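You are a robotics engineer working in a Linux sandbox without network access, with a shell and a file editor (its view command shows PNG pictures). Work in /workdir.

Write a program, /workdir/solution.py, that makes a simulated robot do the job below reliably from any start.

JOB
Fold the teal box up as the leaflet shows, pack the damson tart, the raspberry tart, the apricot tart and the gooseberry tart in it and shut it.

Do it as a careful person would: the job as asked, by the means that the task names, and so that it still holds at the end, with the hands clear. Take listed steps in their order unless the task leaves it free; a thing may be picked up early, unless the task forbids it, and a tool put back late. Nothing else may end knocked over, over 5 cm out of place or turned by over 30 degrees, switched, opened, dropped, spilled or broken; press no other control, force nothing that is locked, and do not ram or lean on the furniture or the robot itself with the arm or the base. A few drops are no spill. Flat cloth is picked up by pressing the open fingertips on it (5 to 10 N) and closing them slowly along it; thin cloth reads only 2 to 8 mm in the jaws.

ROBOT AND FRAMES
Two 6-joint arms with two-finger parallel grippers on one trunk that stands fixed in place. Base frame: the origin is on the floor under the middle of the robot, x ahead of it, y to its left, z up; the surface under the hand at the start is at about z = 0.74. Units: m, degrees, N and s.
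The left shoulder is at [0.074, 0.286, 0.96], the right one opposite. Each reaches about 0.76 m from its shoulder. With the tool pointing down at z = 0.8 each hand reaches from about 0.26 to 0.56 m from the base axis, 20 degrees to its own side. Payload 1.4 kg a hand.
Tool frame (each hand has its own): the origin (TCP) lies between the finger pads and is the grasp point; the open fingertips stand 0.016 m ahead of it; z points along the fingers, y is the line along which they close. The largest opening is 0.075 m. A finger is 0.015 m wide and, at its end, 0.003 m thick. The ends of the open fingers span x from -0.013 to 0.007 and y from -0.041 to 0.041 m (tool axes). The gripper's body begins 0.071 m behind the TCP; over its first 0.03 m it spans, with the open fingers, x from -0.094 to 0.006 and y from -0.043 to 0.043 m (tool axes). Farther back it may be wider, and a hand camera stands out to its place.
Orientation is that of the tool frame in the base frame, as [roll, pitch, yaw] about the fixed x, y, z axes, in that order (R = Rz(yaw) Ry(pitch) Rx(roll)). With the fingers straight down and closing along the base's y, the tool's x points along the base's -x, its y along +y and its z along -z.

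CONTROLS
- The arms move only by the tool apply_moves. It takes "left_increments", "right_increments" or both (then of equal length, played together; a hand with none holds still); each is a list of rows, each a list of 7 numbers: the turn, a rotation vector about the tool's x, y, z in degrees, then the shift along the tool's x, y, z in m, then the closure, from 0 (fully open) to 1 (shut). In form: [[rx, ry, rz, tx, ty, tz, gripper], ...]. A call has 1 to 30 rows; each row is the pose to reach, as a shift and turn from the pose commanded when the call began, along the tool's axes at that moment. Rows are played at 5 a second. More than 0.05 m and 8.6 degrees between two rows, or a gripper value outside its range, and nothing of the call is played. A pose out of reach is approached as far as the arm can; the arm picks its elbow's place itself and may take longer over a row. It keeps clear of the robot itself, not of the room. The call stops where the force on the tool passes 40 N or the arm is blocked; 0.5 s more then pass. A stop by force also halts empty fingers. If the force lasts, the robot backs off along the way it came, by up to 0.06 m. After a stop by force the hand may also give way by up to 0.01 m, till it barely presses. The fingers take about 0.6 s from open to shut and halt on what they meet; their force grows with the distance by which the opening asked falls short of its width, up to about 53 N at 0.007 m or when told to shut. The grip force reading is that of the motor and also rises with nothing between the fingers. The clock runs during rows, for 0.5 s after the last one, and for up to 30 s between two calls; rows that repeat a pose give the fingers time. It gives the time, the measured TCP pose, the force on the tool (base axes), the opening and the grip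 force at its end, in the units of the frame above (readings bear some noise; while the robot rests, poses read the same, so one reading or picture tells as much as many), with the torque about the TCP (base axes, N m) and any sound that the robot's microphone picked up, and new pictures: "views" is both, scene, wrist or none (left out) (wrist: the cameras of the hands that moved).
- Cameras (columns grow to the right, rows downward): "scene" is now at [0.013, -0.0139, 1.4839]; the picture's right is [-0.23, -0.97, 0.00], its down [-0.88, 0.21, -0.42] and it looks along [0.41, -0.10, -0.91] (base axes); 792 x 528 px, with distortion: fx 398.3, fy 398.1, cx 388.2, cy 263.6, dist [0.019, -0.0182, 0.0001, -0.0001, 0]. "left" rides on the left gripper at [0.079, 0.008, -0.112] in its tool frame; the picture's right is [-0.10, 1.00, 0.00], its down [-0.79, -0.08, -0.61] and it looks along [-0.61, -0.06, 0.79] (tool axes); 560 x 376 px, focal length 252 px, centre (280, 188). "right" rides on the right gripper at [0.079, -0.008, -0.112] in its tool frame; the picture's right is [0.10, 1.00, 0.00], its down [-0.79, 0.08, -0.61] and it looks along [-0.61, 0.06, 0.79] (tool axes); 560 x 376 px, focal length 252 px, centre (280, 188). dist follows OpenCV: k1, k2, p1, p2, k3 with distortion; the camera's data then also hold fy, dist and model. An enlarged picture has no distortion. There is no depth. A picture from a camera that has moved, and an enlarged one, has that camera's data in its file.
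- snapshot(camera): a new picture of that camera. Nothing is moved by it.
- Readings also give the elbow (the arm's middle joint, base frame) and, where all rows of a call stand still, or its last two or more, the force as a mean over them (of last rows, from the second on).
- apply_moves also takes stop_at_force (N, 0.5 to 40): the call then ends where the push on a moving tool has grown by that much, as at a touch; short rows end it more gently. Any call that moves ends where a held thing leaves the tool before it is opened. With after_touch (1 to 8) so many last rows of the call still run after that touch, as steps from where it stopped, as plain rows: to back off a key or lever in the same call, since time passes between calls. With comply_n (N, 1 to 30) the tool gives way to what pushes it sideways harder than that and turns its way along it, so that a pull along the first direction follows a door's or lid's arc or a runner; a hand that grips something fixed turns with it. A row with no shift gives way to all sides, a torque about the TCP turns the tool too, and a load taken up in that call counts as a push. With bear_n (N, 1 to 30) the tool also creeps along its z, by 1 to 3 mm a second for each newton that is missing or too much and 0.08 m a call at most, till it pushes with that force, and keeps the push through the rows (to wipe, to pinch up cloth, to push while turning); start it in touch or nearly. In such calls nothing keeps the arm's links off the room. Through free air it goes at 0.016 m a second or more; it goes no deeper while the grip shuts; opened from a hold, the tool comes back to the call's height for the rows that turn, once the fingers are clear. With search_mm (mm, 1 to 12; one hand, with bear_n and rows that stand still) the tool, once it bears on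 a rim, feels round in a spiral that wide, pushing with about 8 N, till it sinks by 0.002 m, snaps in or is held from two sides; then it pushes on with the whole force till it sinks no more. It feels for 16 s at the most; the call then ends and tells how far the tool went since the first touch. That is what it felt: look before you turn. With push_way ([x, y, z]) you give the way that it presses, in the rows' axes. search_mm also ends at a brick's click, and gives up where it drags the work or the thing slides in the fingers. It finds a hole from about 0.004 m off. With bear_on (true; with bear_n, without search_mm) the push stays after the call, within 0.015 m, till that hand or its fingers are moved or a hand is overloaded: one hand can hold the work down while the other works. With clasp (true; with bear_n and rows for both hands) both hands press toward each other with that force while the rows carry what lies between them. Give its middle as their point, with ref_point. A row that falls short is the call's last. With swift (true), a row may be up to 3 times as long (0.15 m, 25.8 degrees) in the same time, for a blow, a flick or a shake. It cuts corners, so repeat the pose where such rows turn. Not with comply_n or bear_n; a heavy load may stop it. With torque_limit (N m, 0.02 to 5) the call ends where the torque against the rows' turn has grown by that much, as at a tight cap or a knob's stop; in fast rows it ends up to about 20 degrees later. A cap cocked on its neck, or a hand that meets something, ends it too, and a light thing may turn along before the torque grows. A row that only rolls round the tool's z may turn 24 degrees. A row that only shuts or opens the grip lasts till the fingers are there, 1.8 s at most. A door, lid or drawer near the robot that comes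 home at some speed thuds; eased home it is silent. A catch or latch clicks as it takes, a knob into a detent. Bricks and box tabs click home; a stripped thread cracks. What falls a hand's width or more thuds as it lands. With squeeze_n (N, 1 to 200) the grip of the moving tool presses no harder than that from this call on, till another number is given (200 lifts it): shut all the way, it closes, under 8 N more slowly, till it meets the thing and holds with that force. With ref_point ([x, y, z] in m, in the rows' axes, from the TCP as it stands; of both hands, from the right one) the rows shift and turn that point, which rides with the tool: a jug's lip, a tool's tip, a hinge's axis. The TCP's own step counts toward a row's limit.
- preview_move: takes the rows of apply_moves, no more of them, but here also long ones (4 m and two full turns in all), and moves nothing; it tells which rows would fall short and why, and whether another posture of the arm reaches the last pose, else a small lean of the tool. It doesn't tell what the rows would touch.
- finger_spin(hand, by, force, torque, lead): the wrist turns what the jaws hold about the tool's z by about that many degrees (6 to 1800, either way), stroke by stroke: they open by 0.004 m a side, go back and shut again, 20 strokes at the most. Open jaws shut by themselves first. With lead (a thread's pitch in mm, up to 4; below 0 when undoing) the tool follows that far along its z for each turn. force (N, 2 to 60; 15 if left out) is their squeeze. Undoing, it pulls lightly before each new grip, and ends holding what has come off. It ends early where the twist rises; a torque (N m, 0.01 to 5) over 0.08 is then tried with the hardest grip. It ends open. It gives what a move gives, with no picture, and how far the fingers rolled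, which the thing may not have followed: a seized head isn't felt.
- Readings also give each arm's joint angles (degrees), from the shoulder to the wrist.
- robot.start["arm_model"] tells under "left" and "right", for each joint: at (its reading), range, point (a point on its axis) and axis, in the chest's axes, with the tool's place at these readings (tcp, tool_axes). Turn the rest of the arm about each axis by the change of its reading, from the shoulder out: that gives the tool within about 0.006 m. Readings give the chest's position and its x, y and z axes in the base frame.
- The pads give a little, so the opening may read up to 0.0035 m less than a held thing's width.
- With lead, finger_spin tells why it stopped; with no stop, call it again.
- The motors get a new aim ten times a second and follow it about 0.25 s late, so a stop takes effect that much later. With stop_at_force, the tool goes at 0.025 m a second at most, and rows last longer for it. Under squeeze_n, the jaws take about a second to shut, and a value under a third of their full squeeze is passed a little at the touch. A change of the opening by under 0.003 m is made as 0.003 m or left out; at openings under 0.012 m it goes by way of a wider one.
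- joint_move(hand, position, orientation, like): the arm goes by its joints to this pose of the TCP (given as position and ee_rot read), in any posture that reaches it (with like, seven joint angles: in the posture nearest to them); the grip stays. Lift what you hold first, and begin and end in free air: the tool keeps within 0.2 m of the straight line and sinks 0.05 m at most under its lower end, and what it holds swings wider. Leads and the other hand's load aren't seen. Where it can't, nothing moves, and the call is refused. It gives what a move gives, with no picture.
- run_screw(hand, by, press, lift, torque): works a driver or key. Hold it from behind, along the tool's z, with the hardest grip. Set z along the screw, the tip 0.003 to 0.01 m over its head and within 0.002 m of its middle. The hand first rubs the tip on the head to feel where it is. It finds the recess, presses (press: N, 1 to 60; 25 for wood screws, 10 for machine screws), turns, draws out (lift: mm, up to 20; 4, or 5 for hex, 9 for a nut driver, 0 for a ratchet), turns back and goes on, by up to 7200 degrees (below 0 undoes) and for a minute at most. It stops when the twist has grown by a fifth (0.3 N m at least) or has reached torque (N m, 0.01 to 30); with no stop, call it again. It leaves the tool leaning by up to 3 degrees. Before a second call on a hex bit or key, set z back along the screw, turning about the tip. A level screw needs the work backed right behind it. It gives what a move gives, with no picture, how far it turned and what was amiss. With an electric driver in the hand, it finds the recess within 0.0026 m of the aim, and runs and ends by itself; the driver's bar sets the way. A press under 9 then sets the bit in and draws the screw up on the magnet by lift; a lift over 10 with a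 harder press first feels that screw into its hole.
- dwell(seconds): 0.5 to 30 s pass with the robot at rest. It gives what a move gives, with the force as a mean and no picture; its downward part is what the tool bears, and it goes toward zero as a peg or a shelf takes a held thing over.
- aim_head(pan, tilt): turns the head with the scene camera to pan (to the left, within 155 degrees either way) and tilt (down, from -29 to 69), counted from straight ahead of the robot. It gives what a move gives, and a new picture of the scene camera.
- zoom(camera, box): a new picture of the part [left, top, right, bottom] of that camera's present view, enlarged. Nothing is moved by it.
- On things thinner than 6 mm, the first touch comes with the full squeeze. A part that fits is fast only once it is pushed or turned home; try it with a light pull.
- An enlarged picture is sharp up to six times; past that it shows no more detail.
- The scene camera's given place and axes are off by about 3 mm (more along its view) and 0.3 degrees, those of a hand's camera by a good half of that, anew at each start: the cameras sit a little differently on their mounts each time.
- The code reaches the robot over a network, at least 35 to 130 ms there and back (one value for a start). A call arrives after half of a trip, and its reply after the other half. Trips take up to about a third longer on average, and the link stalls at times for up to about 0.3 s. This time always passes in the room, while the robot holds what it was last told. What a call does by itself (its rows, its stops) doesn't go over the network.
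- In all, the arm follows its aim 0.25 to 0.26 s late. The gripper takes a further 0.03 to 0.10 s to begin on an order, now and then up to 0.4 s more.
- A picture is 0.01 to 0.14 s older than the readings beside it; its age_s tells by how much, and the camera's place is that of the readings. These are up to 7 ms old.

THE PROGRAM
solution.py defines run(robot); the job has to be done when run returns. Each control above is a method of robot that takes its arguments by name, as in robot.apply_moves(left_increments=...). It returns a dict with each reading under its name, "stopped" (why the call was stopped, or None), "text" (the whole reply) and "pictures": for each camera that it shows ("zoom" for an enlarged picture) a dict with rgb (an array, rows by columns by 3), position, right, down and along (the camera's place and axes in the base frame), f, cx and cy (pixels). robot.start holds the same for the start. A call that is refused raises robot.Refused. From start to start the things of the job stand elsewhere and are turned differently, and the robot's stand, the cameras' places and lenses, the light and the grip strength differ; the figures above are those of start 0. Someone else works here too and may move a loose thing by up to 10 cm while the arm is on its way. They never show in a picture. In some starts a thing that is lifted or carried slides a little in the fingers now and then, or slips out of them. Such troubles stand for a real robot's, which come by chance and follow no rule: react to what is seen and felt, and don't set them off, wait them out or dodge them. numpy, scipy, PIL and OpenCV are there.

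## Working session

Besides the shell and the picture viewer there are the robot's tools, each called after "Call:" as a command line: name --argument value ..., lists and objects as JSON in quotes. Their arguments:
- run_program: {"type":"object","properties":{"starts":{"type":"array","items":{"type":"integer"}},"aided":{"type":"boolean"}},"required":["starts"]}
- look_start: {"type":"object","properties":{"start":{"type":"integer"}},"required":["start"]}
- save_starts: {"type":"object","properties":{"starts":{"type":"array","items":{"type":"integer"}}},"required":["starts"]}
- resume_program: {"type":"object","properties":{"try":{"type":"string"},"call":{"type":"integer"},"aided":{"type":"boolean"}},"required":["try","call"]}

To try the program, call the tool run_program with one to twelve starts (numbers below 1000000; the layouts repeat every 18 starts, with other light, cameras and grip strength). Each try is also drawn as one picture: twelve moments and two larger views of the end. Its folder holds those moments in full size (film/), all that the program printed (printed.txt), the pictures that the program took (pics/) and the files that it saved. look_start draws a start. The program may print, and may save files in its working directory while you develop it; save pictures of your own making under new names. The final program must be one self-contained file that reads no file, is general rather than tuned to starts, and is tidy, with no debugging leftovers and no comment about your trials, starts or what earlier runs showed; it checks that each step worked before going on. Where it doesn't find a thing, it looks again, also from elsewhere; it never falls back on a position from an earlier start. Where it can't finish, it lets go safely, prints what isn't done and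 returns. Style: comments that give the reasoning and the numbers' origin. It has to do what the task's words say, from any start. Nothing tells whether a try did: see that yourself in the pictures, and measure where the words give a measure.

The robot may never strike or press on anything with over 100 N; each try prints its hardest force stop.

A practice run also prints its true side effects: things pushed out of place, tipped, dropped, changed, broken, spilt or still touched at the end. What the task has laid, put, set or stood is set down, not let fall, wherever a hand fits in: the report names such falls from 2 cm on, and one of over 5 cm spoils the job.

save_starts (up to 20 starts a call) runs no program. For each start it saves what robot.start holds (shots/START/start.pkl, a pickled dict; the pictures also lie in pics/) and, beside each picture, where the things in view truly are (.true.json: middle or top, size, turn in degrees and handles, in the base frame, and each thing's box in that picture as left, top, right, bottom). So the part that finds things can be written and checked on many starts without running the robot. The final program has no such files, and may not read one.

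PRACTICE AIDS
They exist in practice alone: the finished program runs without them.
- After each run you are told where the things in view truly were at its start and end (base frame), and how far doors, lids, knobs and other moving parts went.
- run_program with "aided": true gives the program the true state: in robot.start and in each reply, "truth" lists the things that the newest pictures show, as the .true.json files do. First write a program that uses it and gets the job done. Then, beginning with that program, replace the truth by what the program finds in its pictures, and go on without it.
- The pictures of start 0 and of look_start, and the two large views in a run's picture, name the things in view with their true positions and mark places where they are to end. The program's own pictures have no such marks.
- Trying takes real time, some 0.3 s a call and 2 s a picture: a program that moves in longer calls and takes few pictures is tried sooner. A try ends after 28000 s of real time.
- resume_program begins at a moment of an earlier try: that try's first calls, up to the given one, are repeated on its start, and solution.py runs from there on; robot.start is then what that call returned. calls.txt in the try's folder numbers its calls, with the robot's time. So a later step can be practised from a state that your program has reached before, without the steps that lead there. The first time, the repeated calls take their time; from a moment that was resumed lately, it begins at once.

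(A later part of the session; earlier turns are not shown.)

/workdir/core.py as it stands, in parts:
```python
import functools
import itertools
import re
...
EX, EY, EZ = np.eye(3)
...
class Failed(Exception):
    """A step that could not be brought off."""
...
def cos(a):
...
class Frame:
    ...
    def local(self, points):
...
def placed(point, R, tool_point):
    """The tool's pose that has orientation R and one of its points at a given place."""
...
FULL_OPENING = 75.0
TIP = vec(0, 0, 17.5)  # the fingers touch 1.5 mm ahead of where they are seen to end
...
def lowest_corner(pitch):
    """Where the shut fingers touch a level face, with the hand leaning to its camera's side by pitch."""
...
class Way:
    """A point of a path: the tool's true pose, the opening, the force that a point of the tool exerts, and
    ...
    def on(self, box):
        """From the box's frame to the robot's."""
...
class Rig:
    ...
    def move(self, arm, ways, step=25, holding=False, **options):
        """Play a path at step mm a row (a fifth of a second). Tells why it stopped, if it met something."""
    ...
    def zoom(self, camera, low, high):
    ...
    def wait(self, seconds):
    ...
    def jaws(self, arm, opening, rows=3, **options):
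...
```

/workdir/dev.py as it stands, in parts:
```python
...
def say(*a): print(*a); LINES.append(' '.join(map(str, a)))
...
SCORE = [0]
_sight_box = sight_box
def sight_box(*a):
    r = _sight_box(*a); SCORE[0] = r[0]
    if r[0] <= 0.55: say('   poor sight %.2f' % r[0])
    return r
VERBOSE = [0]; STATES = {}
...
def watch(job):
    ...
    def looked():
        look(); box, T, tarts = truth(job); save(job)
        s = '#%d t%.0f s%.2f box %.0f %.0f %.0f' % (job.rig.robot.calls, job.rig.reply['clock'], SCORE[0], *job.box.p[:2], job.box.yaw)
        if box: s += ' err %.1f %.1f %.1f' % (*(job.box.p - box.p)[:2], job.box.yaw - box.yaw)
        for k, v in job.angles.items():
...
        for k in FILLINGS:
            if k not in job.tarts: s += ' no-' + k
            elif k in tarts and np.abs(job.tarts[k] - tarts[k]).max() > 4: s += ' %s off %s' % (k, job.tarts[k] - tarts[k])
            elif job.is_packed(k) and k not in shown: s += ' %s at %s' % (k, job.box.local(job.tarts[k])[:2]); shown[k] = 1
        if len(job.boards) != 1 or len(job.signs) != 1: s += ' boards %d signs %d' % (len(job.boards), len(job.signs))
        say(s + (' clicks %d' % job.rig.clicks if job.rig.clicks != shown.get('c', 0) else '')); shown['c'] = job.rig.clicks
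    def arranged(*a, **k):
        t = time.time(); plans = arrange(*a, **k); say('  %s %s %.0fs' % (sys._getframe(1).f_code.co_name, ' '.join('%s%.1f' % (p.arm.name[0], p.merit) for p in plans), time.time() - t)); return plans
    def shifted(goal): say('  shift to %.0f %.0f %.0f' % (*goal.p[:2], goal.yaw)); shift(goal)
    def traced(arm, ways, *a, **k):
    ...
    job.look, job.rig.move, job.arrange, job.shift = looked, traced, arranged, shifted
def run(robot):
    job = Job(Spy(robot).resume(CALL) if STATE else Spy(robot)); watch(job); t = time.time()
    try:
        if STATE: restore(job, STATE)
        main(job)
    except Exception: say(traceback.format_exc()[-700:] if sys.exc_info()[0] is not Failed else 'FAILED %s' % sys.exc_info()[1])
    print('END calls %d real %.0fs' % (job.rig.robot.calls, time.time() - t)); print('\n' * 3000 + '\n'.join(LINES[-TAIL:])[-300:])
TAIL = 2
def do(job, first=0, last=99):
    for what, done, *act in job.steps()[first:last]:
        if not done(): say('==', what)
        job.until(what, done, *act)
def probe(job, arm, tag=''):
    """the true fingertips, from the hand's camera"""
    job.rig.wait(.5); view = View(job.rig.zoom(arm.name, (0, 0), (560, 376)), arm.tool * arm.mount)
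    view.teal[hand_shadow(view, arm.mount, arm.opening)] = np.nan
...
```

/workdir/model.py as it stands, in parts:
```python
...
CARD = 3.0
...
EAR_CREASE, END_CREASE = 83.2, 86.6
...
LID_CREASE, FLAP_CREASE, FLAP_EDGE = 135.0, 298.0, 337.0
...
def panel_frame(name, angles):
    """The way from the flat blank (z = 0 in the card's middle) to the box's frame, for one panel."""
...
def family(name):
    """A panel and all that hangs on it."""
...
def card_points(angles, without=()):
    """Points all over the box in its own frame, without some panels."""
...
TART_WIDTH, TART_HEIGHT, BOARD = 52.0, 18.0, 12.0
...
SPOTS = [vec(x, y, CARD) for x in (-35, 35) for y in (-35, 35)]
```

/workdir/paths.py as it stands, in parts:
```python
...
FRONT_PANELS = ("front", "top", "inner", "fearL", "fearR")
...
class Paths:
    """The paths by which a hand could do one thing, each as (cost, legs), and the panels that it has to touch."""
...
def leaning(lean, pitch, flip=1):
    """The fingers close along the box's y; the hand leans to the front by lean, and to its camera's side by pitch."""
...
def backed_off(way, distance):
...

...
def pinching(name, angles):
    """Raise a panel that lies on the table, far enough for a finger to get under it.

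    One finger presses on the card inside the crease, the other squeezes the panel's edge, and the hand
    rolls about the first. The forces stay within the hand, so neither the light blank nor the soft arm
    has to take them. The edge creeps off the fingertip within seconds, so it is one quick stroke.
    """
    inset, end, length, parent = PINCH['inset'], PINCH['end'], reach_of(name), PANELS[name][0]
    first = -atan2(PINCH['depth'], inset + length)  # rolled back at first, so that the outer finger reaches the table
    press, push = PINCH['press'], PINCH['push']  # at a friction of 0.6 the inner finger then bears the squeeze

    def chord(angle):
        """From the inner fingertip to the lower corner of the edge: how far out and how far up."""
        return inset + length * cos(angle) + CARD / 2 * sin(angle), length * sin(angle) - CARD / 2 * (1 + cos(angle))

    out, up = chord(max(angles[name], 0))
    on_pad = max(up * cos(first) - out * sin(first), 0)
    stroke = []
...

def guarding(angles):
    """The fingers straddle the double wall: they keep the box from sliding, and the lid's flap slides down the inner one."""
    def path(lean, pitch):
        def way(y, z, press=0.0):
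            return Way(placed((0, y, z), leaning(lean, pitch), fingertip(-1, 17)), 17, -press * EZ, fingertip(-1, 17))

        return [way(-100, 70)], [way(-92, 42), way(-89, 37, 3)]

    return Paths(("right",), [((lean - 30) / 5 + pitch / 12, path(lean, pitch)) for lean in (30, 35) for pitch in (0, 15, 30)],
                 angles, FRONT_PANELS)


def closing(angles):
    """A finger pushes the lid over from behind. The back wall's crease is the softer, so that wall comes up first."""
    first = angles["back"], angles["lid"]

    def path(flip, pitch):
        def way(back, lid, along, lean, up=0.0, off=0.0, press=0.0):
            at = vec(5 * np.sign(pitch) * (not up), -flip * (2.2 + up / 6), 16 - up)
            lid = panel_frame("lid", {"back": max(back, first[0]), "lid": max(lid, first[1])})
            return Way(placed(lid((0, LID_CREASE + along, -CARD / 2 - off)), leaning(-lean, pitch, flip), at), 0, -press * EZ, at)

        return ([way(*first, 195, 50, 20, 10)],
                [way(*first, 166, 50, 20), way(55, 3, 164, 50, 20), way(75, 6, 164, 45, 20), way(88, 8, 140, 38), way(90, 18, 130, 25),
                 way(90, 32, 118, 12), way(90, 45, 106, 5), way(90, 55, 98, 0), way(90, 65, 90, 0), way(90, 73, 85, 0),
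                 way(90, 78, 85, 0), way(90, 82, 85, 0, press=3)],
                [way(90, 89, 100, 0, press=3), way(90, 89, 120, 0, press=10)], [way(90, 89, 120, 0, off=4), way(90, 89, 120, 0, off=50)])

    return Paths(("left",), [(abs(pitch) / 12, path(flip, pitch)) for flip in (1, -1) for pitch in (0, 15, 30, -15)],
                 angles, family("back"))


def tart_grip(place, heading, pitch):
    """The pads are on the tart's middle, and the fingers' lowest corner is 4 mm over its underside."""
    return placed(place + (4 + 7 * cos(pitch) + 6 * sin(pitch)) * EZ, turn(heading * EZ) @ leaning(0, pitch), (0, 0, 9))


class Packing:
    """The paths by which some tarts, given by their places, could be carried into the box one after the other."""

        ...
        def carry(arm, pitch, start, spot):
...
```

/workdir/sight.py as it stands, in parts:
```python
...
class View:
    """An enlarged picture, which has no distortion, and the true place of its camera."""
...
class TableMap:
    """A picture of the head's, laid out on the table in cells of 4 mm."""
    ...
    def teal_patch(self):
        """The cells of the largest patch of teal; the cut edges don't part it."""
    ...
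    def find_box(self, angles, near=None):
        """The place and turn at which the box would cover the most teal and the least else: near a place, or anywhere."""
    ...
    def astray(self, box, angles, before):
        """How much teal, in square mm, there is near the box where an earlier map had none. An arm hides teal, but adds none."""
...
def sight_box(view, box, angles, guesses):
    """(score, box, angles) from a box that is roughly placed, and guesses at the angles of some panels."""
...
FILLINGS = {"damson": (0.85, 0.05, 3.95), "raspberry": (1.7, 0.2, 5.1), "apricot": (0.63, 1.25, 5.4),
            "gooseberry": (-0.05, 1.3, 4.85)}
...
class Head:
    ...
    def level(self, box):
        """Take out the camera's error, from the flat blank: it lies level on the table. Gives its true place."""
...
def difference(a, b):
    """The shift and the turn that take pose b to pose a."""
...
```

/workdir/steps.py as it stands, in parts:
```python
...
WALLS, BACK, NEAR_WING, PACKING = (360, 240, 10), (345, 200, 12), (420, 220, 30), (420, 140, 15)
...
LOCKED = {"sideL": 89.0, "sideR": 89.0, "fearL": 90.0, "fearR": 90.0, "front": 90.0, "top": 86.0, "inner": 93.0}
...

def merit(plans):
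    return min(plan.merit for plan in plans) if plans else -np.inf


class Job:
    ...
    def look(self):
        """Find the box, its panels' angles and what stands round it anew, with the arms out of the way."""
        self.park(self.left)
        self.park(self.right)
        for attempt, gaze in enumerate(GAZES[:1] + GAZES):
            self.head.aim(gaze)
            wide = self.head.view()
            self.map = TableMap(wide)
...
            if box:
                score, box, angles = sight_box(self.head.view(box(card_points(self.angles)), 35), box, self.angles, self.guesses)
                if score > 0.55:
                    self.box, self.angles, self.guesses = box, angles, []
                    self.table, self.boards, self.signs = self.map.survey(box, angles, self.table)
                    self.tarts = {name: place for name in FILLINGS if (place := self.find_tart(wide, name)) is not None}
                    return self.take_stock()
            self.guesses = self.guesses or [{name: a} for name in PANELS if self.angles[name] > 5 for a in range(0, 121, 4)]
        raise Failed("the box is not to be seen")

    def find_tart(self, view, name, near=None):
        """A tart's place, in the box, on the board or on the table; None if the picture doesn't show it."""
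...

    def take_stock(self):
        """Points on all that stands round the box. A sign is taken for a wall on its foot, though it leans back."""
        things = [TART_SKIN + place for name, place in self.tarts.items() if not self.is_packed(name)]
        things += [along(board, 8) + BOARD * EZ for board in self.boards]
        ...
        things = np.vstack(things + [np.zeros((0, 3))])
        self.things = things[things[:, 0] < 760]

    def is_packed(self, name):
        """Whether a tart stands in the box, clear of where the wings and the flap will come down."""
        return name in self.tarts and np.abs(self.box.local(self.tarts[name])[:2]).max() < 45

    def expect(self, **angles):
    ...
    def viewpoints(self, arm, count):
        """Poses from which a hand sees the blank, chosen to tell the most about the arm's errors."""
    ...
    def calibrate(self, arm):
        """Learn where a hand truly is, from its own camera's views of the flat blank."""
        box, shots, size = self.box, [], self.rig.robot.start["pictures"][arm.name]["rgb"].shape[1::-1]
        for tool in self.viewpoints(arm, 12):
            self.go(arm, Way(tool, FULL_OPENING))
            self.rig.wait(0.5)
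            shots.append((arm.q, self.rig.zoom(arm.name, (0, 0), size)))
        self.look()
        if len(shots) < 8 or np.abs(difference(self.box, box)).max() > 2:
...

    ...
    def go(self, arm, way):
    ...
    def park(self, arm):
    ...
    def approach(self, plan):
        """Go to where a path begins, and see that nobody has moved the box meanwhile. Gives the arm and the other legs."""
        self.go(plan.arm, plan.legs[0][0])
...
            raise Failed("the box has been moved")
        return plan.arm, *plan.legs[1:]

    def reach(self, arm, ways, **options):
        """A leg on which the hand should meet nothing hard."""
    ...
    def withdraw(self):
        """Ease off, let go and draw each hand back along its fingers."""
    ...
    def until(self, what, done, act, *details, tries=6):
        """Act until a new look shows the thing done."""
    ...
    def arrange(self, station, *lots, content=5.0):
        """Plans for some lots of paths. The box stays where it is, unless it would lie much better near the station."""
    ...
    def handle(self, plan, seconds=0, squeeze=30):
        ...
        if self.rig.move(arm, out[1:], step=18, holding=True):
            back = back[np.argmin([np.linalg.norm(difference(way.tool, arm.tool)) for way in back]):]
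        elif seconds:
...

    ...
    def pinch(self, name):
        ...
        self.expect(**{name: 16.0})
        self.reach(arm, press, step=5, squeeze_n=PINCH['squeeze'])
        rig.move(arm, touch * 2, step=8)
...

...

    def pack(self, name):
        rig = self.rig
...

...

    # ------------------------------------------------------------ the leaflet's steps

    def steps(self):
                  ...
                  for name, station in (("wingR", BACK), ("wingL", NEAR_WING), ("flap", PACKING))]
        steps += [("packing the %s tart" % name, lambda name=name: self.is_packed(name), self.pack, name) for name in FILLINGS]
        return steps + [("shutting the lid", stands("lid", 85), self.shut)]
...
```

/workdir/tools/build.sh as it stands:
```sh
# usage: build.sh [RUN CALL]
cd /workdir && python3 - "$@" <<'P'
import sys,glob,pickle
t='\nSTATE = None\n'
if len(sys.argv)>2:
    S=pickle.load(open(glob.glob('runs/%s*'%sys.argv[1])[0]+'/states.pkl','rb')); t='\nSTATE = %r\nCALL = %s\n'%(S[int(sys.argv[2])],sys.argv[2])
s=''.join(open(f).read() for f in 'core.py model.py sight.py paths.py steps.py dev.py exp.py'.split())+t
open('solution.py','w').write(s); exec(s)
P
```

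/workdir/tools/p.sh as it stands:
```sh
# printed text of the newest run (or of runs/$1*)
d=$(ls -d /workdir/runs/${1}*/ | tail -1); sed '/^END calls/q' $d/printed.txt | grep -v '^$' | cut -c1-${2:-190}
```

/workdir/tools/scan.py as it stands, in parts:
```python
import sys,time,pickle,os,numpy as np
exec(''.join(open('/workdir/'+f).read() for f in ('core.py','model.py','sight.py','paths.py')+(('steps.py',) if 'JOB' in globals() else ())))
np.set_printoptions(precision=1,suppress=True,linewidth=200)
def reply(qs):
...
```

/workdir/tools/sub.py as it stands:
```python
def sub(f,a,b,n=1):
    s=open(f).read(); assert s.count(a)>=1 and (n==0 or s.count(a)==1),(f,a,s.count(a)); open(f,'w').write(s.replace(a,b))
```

View /tmp/a.png

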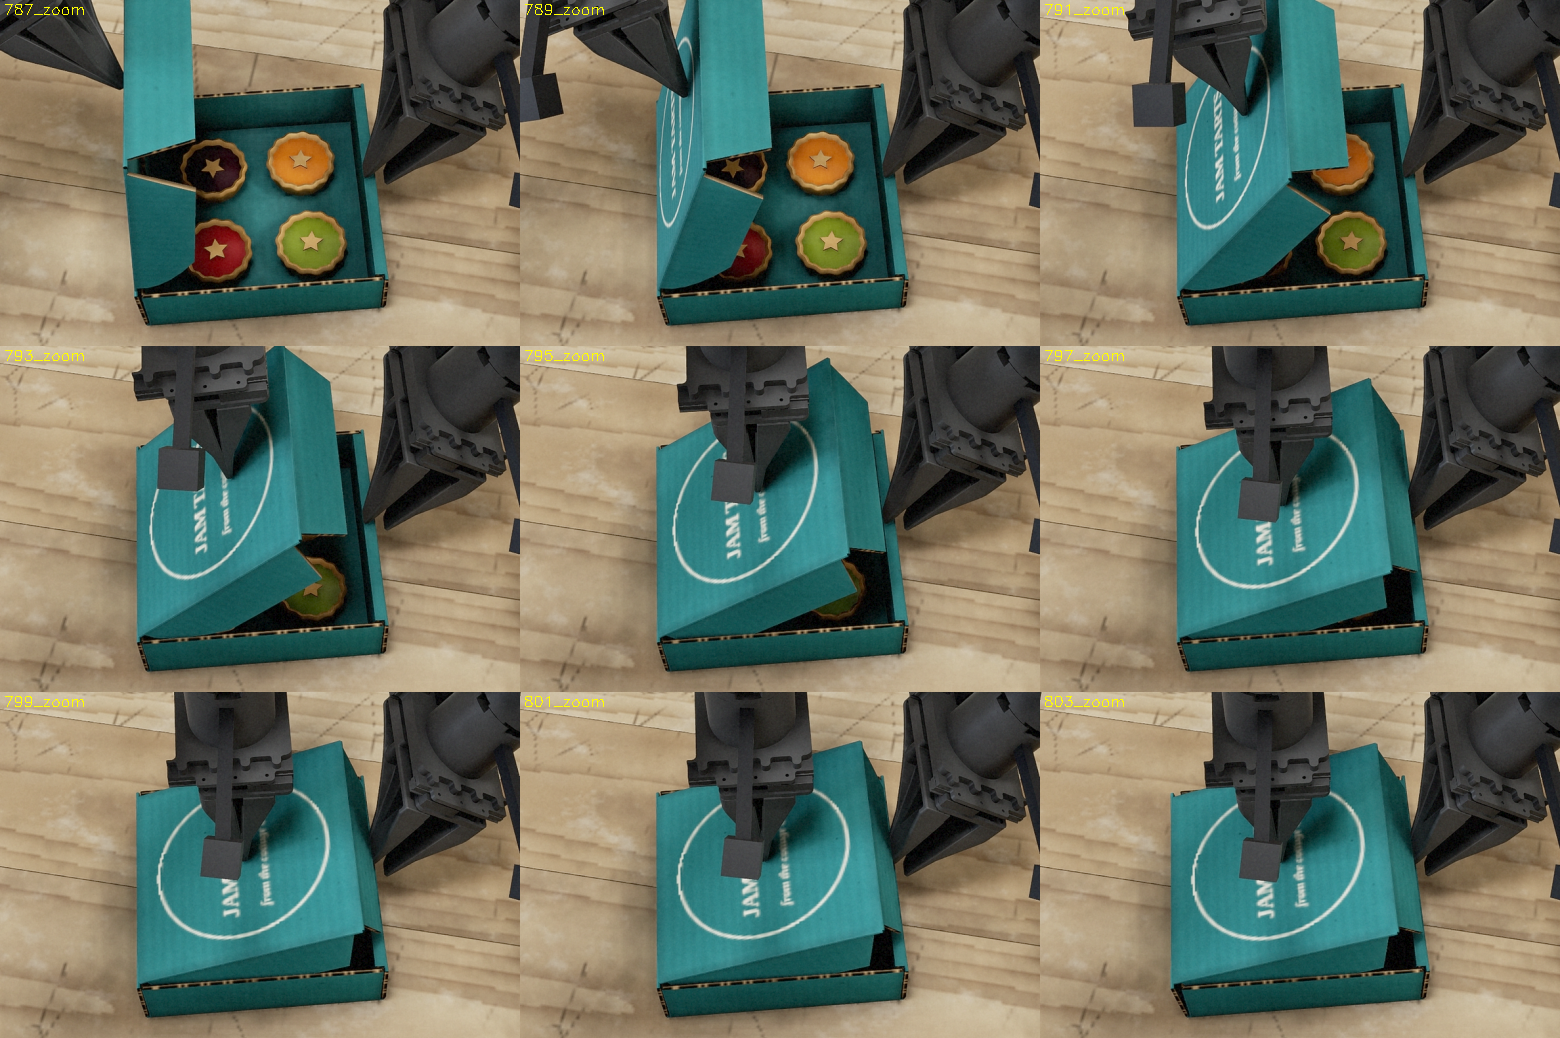

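```bash
cd /workdir; sed -n '594,621p' runs/065_start25/calls.txt | tr '\n' ';'; python3 - <<'E'
exec(open('tools/sub.py').read())
s=open('paths.py').read(); a=s.index('def guarding('); b=s.index('def tart_grip(')
s=s[:a]+'''def guarding(angles):
    """The fingers straddle the double wall: they keep the box from sliding, and the lid's flap slides down the inner one.

    The flap's edge would else land on the wall. The hand has to lean by 30 degrees to be out of its sweep.
    """
    def path(lean, pitch):
        def way(z, opening):
            return Way(placed((0, 5.5 - END_CREASE, z), leaning(lean, pitch), TIP), opening)

        return [way(80, 42)], [way(37, 42), way(37, 42), way(36, 16 / cos(lean))], [backed_off(way(36, 21), 50)]

    return Paths(("right",), [((lean - 30) / 5 + pitch / 12, path(lean, pitch)) for lean in (30, 35) for pitch in (0, 15, 30)],
                 angles, FRONT_PANELS)


def closing(angles):
    """A finger pushes the lid over from behind. The back wall's crease is the softer, so that wall comes up first."""
    first = angles["back"], angles["lid"]

    def path(flip, pitch):
        def way(back, lid, along, lean, up=0.0, off=0.0, press=0.0):
            at = lowest_corner(pitch * (not up)) + (0, -flip * (2.2 + up / 6), -up)
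            lid = panel_frame("lid", {"back": max(back, first[0]), "lid": max(lid, first[1])})
            return Way(placed(lid((0, LID_CREASE + along, -CARD / 2 - off)), leaning(-lean, pitch, flip), at), 0, -press * EZ, at)

        if sum(first) < 60:  # a low lid is lifted on the finger's back
            up = [way(*first, 195, 50, 20, 10), way(*first, 166, 50, 20), way(55, 3, 164, 50, 20), way(75, 6, 164, 45, 20),
                  way(88, 8, 140, 38), way(90, 18, 130, 25), way(90, 32, 118, 12), way(90, 45, 106, 5), way(90, 55, 98, 0)]
        else:  # one that has been bent before is pushed low down, to bring the back wall up first all the same
            up = [way(*first, 90, 42, off=20), way(*first, 90, 42), way(70, 30, 60, 35), way(90, 45, 50, 15), way(90, 58, 70, 0)]
        return (up[:1], up[1:] + [way(90, 65, 90, 0)], [way(90, 73, 85, 0), way(90, 78, 85, 0), way(90, 80, 85, 0, press=2)],
                [way(90, 82, 85, 0, press=3)], [way(90, 89, 100, 0, press=3), way(90, 89, 120, 0, press=10)],
                [way(90, 89, 120, 0, off=4), way(90, 89, 120, 0, off=50)])

    return Paths(("left",), [(abs(pitch) / 12, path(flip, pitch)) for flip in (1, -1) for pitch in (0, 15, 30, -15)],
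                 angles, family("back"))


'''+s[b:]; open('paths.py','w').write(s)
sub('paths.py','''PINCH = dict(inset=13, end=43, depth=3.3, press=29, push=6, squeeze=17)
''','')
sub('paths.py',"PINCH['inset'], PINCH['end'],","13, 43,")
sub('paths.py',"PINCH['depth']","CARD + 0.3")
sub('paths.py',"PINCH['press'], PINCH['push']  # at a friction of 0.6 the inner finger then bears the squeeze","29, 6  # at a friction of 0.6 the inner finger then bears a squeeze of 17 N")
sub('steps.py',"PINCH['squeeze']","17")

s=open('steps.py').read(); a=s.index('    def pack(self, name):'); b=s.index("    # ------------------------------------------------------------ the leaflet's steps")
s=s[:a]+'''    def pack(self):
        """Carry the first tart that isn't in its place yet."""
        rig, waiting = self.rig, [name for name in FILLINGS if not self.is_packed(name)]
        if waiting[0] not in self.tarts:
            self.seek(waiting[0])
        places = [self.tarts[name] for name in waiting if name in self.tarts]
        packed = [self.box.local(place) for name, place in self.tarts.items() if name not in waiting]
        plan, = self.arrange(PACKING, Packing(places, packed, self.angles), content=-2)
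        arm, (hover, down, carry, put, away) = plan.arm, plan.legs
        self.go(arm, hover[0])
        place = self.find_tart(self.hand_view(arm), waiting[0], places[0])
        if place is None or np.linalg.norm(place - places[0]) > 12:
            raise Failed("the %s tart has been moved" % waiting[0])
        pick = Way(down[0].tool + (place - places[0]))
        # Pastry keeps a dent from 7 N on. The jaws come near first, since they close slowly under so small a force.
        self.reach(arm, [pick] * 2, step=10, squeeze_n=3)
        rig.jaws(arm, TART_WIDTH + 8, rows=1)
        rig.jaws(arm, 0, rows=1)
        if not TART_WIDTH - 12 < arm.opening < TART_WIDTH + 2:
            raise Failed("the %s tart isn't between the fingers" % waiting[0])
        if rig.move(arm, carry, step=20, holding=True) or self.box_moved():
            rig.move(arm, onward(arm, carry[::-1]), step=20, holding=True)
            put, away = [pick], hover
        rig.move(arm, put * 2, step=8, holding=True)
        rig.jaws(arm, away[0].opening)
        rig.move(arm, away, step=12)

    def shut(self):
        guard, closer = self.arrange(PACKING, guarding(self.angles), closing(self.angles), content=2)
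        rig, (right, down, out) = self.rig, self.approach(guard)
        self.reach(right, down + down[-1:], step=8, squeeze_n=8)
        if right.tool(TIP)[2] > down[-1].tool(TIP)[2] + 6:
            raise Failed("the fingers didn't get down over the front wall")
        left, (hover, over, tuck, hold, home, away) = closer.arm, closer.legs
        self.go(left, hover[0])
        self.angles.update(back=90.0, lid=90.0)
        self.guesses = [{"back": back, "lid": lid} for back in range(26, 91, 8) for lid in range(-2, 95, 3)]
        for leg in (over, tuck):
            rig.move(left, leg + leg[-1:], step=12)
            # The lid's spring keeps the finger 3 mm high. If it is much higher, card stands on card and mustn't be forced.
            if left.tool(TIP)[2] > leg[-1].tool(TIP)[2] + 7:
                rig.move(left, onward(left, over[:-6:-1]), step=12)
                raise Failed("the lid caught on a wall")
        rig.move(left, hold)
        rig.move(right, out, step=10)
        rig.move(left, home + home[-1:], step=8)
        rig.move(left, away, step=8)

'''+s[b:]
a=s.index('        steps += [("packing the %s tart"')
s=s[:a]+'''        steps += [("packing the %s tart" % name, lambda count=count: all(map(self.is_packed, list(FILLINGS)[:count])), self.pack)
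                  for count, name in enumerate(FILLINGS, 1)]
        return steps + [("shutting the lid", lambda: self.angles["back"] + self.angles["lid"] > 176, self.shut)]

    def begin(self):
        self.look()
        self.box = self.head.level(self.box)
        self.look()
'''
open('steps.py','w').write(s)
open('main.py','w').write('''

def run(robot):
    job = Job(robot)
    steps = job.steps()
    try:
        job.begin()
        while steps:
            job.until(*steps[0])
            steps.pop(0)
    except job.troubles as trouble:
        print("Gave up (%s). Not done: %s." % (trouble, ", ".join(dict.fromkeys(step[0] for step in steps))))
        with contextlib.suppress(*job.troubles):
            job.withdraw()
''')
sub('core.py','import functools\n','import contextlib\nimport functools\n')
sub('steps.py','''def merit(plans):''','''def onward(arm, ways):
    """A path from that point on at which the hand is."""
    return ways[np.argmin([np.linalg.norm(difference(way.tool, arm.tool)) for way in ways]):]


def merit(plans):''')
sub('steps.py','back = back[np.argmin([np.linalg.norm(difference(way.tool, arm.tool)) for way in back]):]','back = onward(arm, back)')
sub('steps.py','''        if TableMap(self.head.view(self.box(card_points(self.angles)), 60)).astray(self.box, self.angles, self.map) > 500:
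''','''        if self.box_moved():
''')
sub('steps.py','''    def take_stock(self):''','''    def hand_picture(self, arm):
        self.rig.wait(0.5)  # the picture is older than the readings
        return self.rig.zoom(arm.name, (0, 0), self.rig.robot.start["pictures"][arm.name]["rgb"].shape[1::-1])

    def hand_view(self, arm):
        picture = self.hand_picture(arm)
        return View(picture, arm.tool * arm.mount)

    def seek(self, name):
        """Look from several sides, with the hands' cameras, for a tart that the head doesn't see."""
        for arm in (self.right, self.left):
            for tool in self.viewpoints(arm, 5):
                if name not in self.tarts:
                    self.go(arm, Way(tool, FULL_OPENING))
                    if (place := self.find_tart(self.hand_view(arm), name)) is not None:
                        self.tarts[name] = place
            self.park(arm)
        if name not in self.tarts:
            raise Failed("the %s tart is not to be seen" % name)

    def box_moved(self):
        return TableMap(self.head.view(self.box(card_points(self.angles)), 60)).astray(self.box, self.angles, self.map) > 500

    def take_stock(self):''')
sub('steps.py','''        box, shots, size = self.box, [], self.rig.robot.start["pictures"][arm.name]["rgb"].shape[1::-1]
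''','''        box, shots = self.box, []
''')
sub('steps.py','''            self.rig.wait(0.5)
            shots.append((arm.q, self.rig.zoom(arm.name, (0, 0), size)))
''','''            picture = self.hand_picture(arm)
            shots.append((arm.q, picture))
''')
sub('steps.py','''        """Whether a tart stands in the box, clear of where the wings and the flap will come down."""
        return name in self.tarts and np.abs(self.box.local(self.tarts[name])[:2]).max() < 45
''','''        """Whether a tart stands in one quarter of the box, clear of where the wings and the flap will come down."""
        return name in self.tarts and np.abs(self.box.local(self.tarts[name]) - SPOTS).max(1).min() < 12
''')
sub('steps.py','''            box = self.map.find_box(self.angles, None if attempt else self.box)
            if box:
                score, box, angles = sight_box(self.head.view(box(card_points(self.angles)), 35), box, self.angles, self.guesses)
                if score > 0.55:
                    self.box, self.angles, self.guesses = box, angles, []
''','''            patch = self.map.points[self.map.teal_patch()]
            if len(patch):
                view, places = self.head.view(patch), (self.box, self.map.find_box(self.angles, None if attempt else self.box))
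                score, box, angles = max((sight_box(view, box, self.angles, self.guesses) for box in places if box), key=lambda seen: seen[0])
                if score > 0.7 - 0.05 * attempt:
                    self.box, self.angles, self.guesses = box, {**angles, **(LOCKED if angles["front"] > 80 else {})}, []
''')
E
grep -n "teal_patch" -A4 sight.py | head -30
```

```text
594 1339.1 s apply_moves;595 1339.2 s zoom;596 1341.8 s apply_moves;597 1343.6 s apply_moves;598 1344.8 s apply_moves;599 1351.5 s apply_moves;600 1352.5 s apply_moves;601 1356.4 s apply_moves;602 1357.6 s apply_moves;603 1358.6 s apply_moves;604 1365.1 s apply_moves;605 1365.8 s joint_move;606 1365.9 s zoom;607 1366.1 s zoom;608 1374.0 s apply_moves;609 1374.0 s zoom;610 1377.4 s apply_moves;611 1378.9 s apply_moves;612 1379.7 s apply_moves;613 1384.6 s apply_moves;614 1392.2 s dwell;615 1396.2 s apply_moves;616 1397.3 s apply_moves;617 1398.3 s apply_moves;618 1404.9 s apply_moves;619 1405.6 s joint_move;620 1405.7 s zoom;621 1405.9 s zoom;198:    def teal_patch(self):
199-        """The cells of the largest patch of teal; the cut edges don't part it."""
200-        patches = blobs(grown(self.teal > 0.5, 2), 600)
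201-        return cv2.fillPoly(np.zeros(self.teal.shape, np.uint8), sorted(patches, key=cv2.contourArea)[-1:], 1) > 0
202-
--
206:        patch = self.points[self.teal_patch()]
207-        if not len(patch):
208-            return None
209-        middle = near(offset) if near else patch.mean(0)
210-        for yaw in near.yaw + np.arange(-42, 43, 3) if near else range(-180, 180, 4):
```

```bash
cd /workdir && python3 - <<'E'
exec(open('tools/sub.py').read())
sub('steps.py','''            patch = self.map.points[self.map.teal_patch()]
            if len(patch):
                view, places = self.head.view(patch), (self.box, self.map.find_box(self.angles, None if attempt else self.box))
                score, box, angles = max((sight_box(view, box, self.angles, self.guesses) for box in places if box), key=lambda seen: seen[0])
                if score > 0.7 - 0.05 * attempt:
''','''            if found := self.map.find_box(self.angles, None if attempt else self.box):
                view = self.head.view(np.vstack([self.map.teal_patch(), found(card_points(self.angles))]))
                score, box, angles = max((sight_box(view, box, self.angles, self.guesses) for box in (self.box, found) if box),
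                                         key=lambda seen: seen[0])
                if score > (0.55 if attempt else 0.75):  # a right fit finds nine tenths of the borders, a wrong one a third
''')
sub('sight.py','''        """The cells of the largest patch of teal; the cut edges don't part it."""''','''        """The points of the largest patch of teal; the cut edges don't part it."""''')
sub('sight.py','''        return cv2.fillPoly(np.zeros(self.teal.shape, np.uint8), sorted(patches, key=cv2.contourArea)[-1:], 1) > 0''','''        return self.points[cv2.fillPoly(np.zeros(self.teal.shape, np.uint8), sorted(patches, key=cv2.contourArea)[-1:], 1) > 0]''')
sub('sight.py','patch = self.points[self.teal_patch()]','patch = self.teal_patch()')
sub('dev.py','''    r = _sight_box(*a); SCORE[0] = r[0]
    if r[0] <= 0.55: say('   poor sight %.2f' % r[0])
''','''    r = _sight_box(*a); SCORE.append(r[0])
''')
sub('dev.py',"        look(); box, T, tarts","        del SCORE[:]; look(); box, T, tarts")
sub('dev.py',"s = '#%d t%.0f s%.2f box %.0f %.0f %.0f' % (job.rig.robot.calls, job.rig.reply['clock'], SCORE[0], *job.box.p[:2], job.box.yaw)","s = '#%d s%.0f%s (%.0f %.0f %.0f)' % (job.rig.robot.calls, 100 * max(SCORE[-2:]), '!' * ((len(SCORE) - 1) // 2), *job.box.p[:2], job.box.yaw)")
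sub('dev.py',"        if box: s += ' err %.1f %.1f %.1f' % (*(job.box.p - box.p)[:2], job.box.yaw - box.yaw)\n","")
sub('dev.py',"if abs(v - shown[k]) > 3 or (box and abs(v - T[k]) > 4 and k not in ('top', 'inner')): s += ' %s=%.0f' % (k, v) + ('(%.0f)' % T[k] if box and T[k] != v else ''); shown[k] = v",
 "if (abs(v - shown[k]) > 3.5 and not (k != 'front' and v == LOCKED.get(k))) or (box and abs(v - T[k]) > 4 and k not in ('top', 'inner')): s += ' %s=%.0f' % (k, v) + ('(%.0f)' % T[k] if box and abs(T[k] - v) > 2 else ''); shown[k] = v")
sub('dev.py',"np.abs(job.tarts[k] - tarts[k]).max() > 4","np.abs(job.tarts[k] - tarts[k]).max() > 11")
sub('dev.py',"""say('  %s %s %.0fs' % (sys._getframe(1).f_code.co_name, ' '.join('%s%.1f' % (p.arm.name[0], p.merit) for p in plans), time.time() - t))""","""say('  %s %s' % (sys._getframe(1).f_code.co_name, ' '.join('%s%.0f' % (p.arm.name[0], p.merit) for p in plans)))""")
sub('dev.py',"        if not done(): say('==', what)\n","        if not done(): say('==', act[1] if len(act) > 1 and isinstance(act[1], str) else what)\n")
sub('dev.py',"'  shift to %.0f %.0f %.0f'","'  ->(%.0f %.0f %.0f)'")
open('tools/p.sh','w').write('''# printed text of the newest run (or of runs/$1*), one line a step
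for n in ${@:-""}; do d=$(ls -d /workdir/runs/${n}*/ | tail -1); echo "--- $(basename $d)"; sed '/^END calls/q' $d/printed.txt | grep -v '^$' | python3 -c "
import sys,re
out=''
for l in sys.stdin:
    l=l.rstrip()[:200]; out+=('\\n'+l) if l.startswith(('==','    ','END','FAILED','Trace')) else ' '+l.strip()
print(out)"; done
''')
E
cat > exp.py <<'E'
def main(job):
    job.look(); VERBOSE[0]=1; do(job,19)
E
sh tools/build.sh 065 698
```

```text
(no output)
```

Call:
resume_program --try "065_start25" --call 698 --aided true

```text
start 25: the program ran to its end; ended at 1963 s after 130 calls; force stops 0; side effects: none; picture: runs/067_start25/film.png
truly, at the start (base frame, m): teal box middle [0.488, 0.114, 0.741], turned -16.0 degrees; damson tart middle [0.429, -0.376, 0.761], turned 12.0 degrees; teal box inside top [0.489, 0.116, 0.743], turned -16.0 degrees; raspberry tart middle [0.511, -0.358, 0.761], turned 35.0 degrees; apricot tart middle [0.41, -0.288, 0.761], turned 58.0 degrees; gooseberry tart middle [0.492, -0.27, 0.761], turned 81.0 degrees; teal box left front ear middle [0.356, 0.035, 0.741], turned to -0.0 degrees (shut 90.0, open 0.0); teal box left side middle [0.387, 0.143, 0.741], turned to 0.0 degrees (shut 90.0, open 0.0); teal box wall top middle [0.45, -0.019, 0.741], turned to -0.0 degrees (shut 90.0, open 0.0); teal box front wall middle [0.458, 0.008, 0.741], turned to -0.0 degrees (shut 90.0, open 0.0); teal box inner wall middle [0.443, -0.045, 0.741], turned to 0.0 degrees (shut 90.0, open 0.0); teal box left back ear middle [0.417, 0.249, 0.741], turned to 0.0 degrees (shut 90.0, open 0.0); teal box right front ear middle [0.559, -0.023, 0.741], turned to -0.0 degrees (shut 90.0, open 0.0); teal box back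 wall middle [0.518, 0.221, 0.741], turned to -0.0 degrees (shut 90.0, open 0.0); teal box right side middle [0.59, 0.085, 0.741], turned to 0.0 degrees (shut 90.0, open 0.0); cooling board middle [0.46, -0.323, 0.746], turned 12.0 degrees
truly, at the end (base frame, m): teal box middle [0.416, 0.1, 0.741], turned 15.0 degrees; damson tart middle [0.443, 0.14, 0.752], turned 13.0 degrees; teal box inside top [0.416, 0.102, 0.743], turned 15.0 degrees; raspberry tart middle [0.373, 0.122, 0.752], turned 55.0 degrees; apricot tart middle [0.463, 0.07, 0.752], turned 44.0 degrees; gooseberry tart middle [0.393, 0.048, 0.752], turned -173.0 degrees
truly, parts that move: teal box left front ear turns from 90 (shut) to 0 (open) degrees: -0 at the start, -0 to 89.6 on the way, 89.6 at the end; teal box left side turns from 90 (shut) to 0 (open) degrees: 0 at the start, 0 to 89.8 on the way, 89.2 at the end; teal box wall top turns from 90 (shut) to 0 (open) degrees: -0 at the start, -0 to 84.2 on the way, 84.2 at the end; teal box front wall turns from 90 (shut) to 0 (open) degrees: -0 at the start, -0 to 90.1 on the way, 89.4 at the end; teal box inner wall turns from 90 (shut) to 0 (open) degrees: 0 at the start, 0 to 95 on the way, 94.9 at the end; teal box left back ear turns from 90 (shut) to 0 (open) degrees: 0 at the start, 0 to 87.1 on the way, 87.1 at the end; teal box right front ear turns from 90 (shut) to 0 (open) degrees: -0 at the start, -0 to -0 on the way, -0 at the end; teal box back wall turns from 90 (shut) to 0 (open) degrees: -0 at the start, -0 to 90.5 on the way, 84.8 at the end





































































































































































































































































































































































































































































































































































































































































































































































































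









































































































































































































































































































































































































































































































































































































































































































































































































































































































































































































































































































































































































































































































































































































































































































































































































































































































































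#828 s80 (411 102 15) lid=53
FAILED shutting the lid
```

```bash
cd /workdir && sh tools/p.sh
```

```text
--- 067_start25
 #704 s90 (412 121 15) front=90 back=26 flap=87 bearR=83 wingR=87 bearL=86 wingL=86 damson at [35.2 32.8] raspberry at [-34.9  33.3] apricot at [ 36.2 -34.4] gooseberry at [-34.1 -36.6] clicks 2
== shutting the lid shut r7 l8
    shut:r at [ -0.6 -80.7  35.7] e [-0.6  0.4 -0.3] F [-1.  1. -0.] o18.5 g0 top=84 inner=95 back=29
    shut:l at [-1.2  6.1 90.1] e [-1.2  0.4  0.8] F [-2.  3.  2.] o0.0 g12 back=90 lid=63 wingL=88
    shut:l at [-1.   4.  67.5] e [-1.   0.8  1.3] F [ 2. -1.  6.] o0.0 g12 lid=77 flap=105
    shut:l at [-0.7  4.  62.2] e [-0.7  1.4 -1.1] F [1. 1. 3.] o0.0 g12 lid=81 flap=108
    shut:r at [ -12.3 -104.    77.4] e [ 0.6  1.3 -0.4] F [ 5.  1. -2.] o21.6 g0 flap=95
    shut:l at [  2.  -26.1  45.5] e [ 2.   7.2 -8. ] F [-3.  3.  1.] o0.0 g12 lid=92 flap=89
    shut:l at [  0.3 -31.8 101.4] e [ 0.3  0.7 -2.1] F [-2.  1. -1.] o0.0 g13 back=85 lid=72 flap=87 #724 s91 (413 117 14) back=50 lid=53 shut r7 l8
    shut:r at [ -0.1 -80.8  36.6] e [-0.1  0.3  0.6] F [-13.  -0.   2.] o26.4 g0 top=84 inner=95 back=51 bearR=87 bearL=87
    shut:l at [-0.2  8.2 91. ] e [-0.2  2.6  1.7] F [-4.  3.  0.] o0.0 g12 back=84 lid=67 flap=87 bearR=89 bearL=86
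    shut:l at [-0.3  5.1 73.2] e [-0.3  2.   7. ] F [ 3. -0. 16.] o0.0 g13 back=85 lid=76
    shut:l at [ -0.9  99.4 124.7] e [-0.9 -0.2 -1.9] F [ 3. -1. -2.] o0.0 g12 back=52 lid=51 bearR=85 shutting the lid: the lid caught on a wall
    withdraw:r at [ -1.8 -84.5  33. ] e [-1.  -0.5 -0.8] F [ 8.  1. -1.] o20.4 g1
    withdraw:r at [ -1.9 -84.1  33.3] e [-1.  -0.1 -0.5] F [-2. -1. -1.] o36.5 g0
    withdraw:r at [  -2.  -109.4   69.6] e [-1.1 -0.2 -1.5] F [-3. -0.  0.] o36.5 g0 bearR=86 bearL=87
    withdraw:l at [ -2.5 100.7 121.6] e [-1.6 -0.3 -1.4] F [-4.  1. -0.] o0.0 g12
    withdraw:l at [ -1.8 100.8 122.2] e [-0.8 -0.2 -0.8] F [ 1.  1. -0.] o16.1 g0
    withdraw:l at [ -2.2 131.5 155. ] e [-1.2  0.5 -1.7] F [ 2. -1. -2.] o16.1 g0 bearR=85 bearL=86 #746 s90 (414 110 14) shut r7 l8
    shut:r at [  0.5 -81.1  37.2] e [ 0.5 -0.   1.2] F [-1.  0.  1.] o31.0 g0 top=84 inner=95 bearL=87
    shut:l at [-0.3  8.1 89.6] e [-0.3  2.5  0.3] F [-4.  3.  0.] o0.0 g11 back=84 lid=67 flap=87 bearR=89 bearL=83
    shut:l at [ 0.   5.1 73.1] e [0.  1.9 7. ] F [ 3. -1. 16.] o0.0 g12 back=85 lid=76
    shut:l at [ 0.1  5.5 72.4] e [0.1 2.9 9.2] F [ 4. -1. 20.] o0.0 g12
    shut:r at [  -2.9 -118.6   68.5] e [-2.9 -8.8 -8.4] F [ 0. -1. -4.] o19.2 g0 lid=82 flap=6
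    shut:l at [ -2.6 -15.4  48.8] e [-2.6 17.9 -4.7] F [-2.  7.  7.] o0.0 g11 back=90 lid=90 flap=-67 bearR=86
    shut:l at [  0.8 -31.4 103.5] e [0.8 1.1 0. ] F [-6.  4. -1.] o0.0 g12 back=84 lid=70 flap=-8 #766 s81 (414 100 15) back=55 lid=49 shut r8 l8
    shut:r at [  0.1 -81.4  36.8] e [ 0.1 -0.3  0.8] F [ 2.  0. -0.] o17.5 g0 top=84 inner=95 back=52 bearR=86 bearL=87 wingL=88
    shut:l at [-0.3  8.1 88.7] e [-0.3  2.4 -0.5] F [-2.  3.  0.] o0.0 g11 back=84 lid=67 flap=-8 bearR=89 bearL=83
    shut:l at [-0.4  2.8 68.1] e [-0.4 -0.3  2. ] F [-4.  3.  6.] o0.0 g12 back=86 lid=80 flap=-45
    shut:l at [ 0.2  2.5 65.6] e [ 0.2 -0.2  2.4] F [ 2. -1.  8.] o0.0 g11 lid=81 flap=-53
    shut:r at [   0.  -108.    75.9] e [ 0.  -1.9 -3.4] F [ 0.  0. -3.] o20.4 g0 lid=83 flap=-42
    shut:l at [ -2.1 -13.6  48.4] e [-2.1 19.8 -5.1] F [-3.  7.  5.] o0.0 g11 back=90 lid=90 flap=-72 bearR=83
    shut:l at [  1.2 -30.5 102.5] e [ 1.2  2.  -1. ] F [-0.  0. -2.] o0.0 g11 back=85 lid=72 flap=-9 #788 s69! (413 100 15) shut r8 l8
    shut:r at [ -0.6 -81.   35.5] e [-0.6  0.1 -0.5] F [0. 0. 1.] o19.4 g0 top=84 inner=95 back=52 bearR=86 bearL=87 wingL=88
    shut:l at [-0.3  9.5 90.2] e [-0.3  3.8  0.9] F [-4.  3.  0.] o0.0 g11 back=84 lid=67 flap=-9 bearR=89 bearL=83
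    shut:l at [ 0.5  3.1 67.9] e [ 0.5 -0.   1.8] F [-0.  0.  6.] o0.0 g11 back=86 lid=80 flap=-45
    shut:l at [ 0.5  2.4 64.7] e [ 0.5 -0.3  1.5] F [0. 1. 6.] o0.0 g12 lid=82 flap=-55
    shut:r at [   0.4 -108.2   76.1] e [ 0.4 -2.1 -3.2] F [-9. -1. -1.] o20.2 g0 flap=-39
    shut:l at [ -1.6 -12.9  47.7] e [-1.6 20.5 -5.8] F [-2.  6.  6.] o0.0 g11 back=90 lid=90 flap=-72 bearR=83
    shut:l at [  0.4 -30.7 101.5] e [ 0.4  1.7 -2. ] F [-0.  1. -2.] o0.0 g11 back=85 lid=72 flap=-10 #808 s82 (412 101 15) shut r8 l8
    shut:r at [ -1.1 -81.6  36.5] e [-1.1 -0.5  0.5] F [-0.  0.  0.] o17.3 g0 top=84 inner=95 back=52 bearR=86 bearL=87 wingL=88
    shut:l at [ 0.5  8.2 89.5] e [0.5 2.6 0.2] F [-3.  4. -0.] o0.0 g11 back=84 lid=68 flap=-10 bearR=89 bearL=84
    shut:l at [ 1.   3.1 68.5] e [ 1.  -0.1  2.3] F [ 0. -1.  6.] o0.0 g12 back=86 lid=80 flap=-46
    shut:l at [ 1.   2.1 64.1] e [ 1.  -0.5  0.9] F [-3.  3.  5.] o0.0 g12 lid=83 flap=-57
    shut:r at [  -1.2 -108.3   76.4] e [-1.2 -2.2 -2.9] F [-4.  0. -2.] o20.2 g0 flap=-38
    shut:l at [ -0.9 -15.3  47.5] e [-0.9 18.1 -5.9] F [-5.  9.  6.] o0.0 g12 back=90 lid=90 flap=-71 bearR=83
    shut:l at [  1.3 -30.6 102.7] e [ 1.3  1.9 -0.8] F [ 3. -3. -2.] o0.0 g11 back=85 lid=72 flap=-11 #828 s80 (411 102 15) lid=53
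FAILED shutting the lid
END calls 828 real 552s
```

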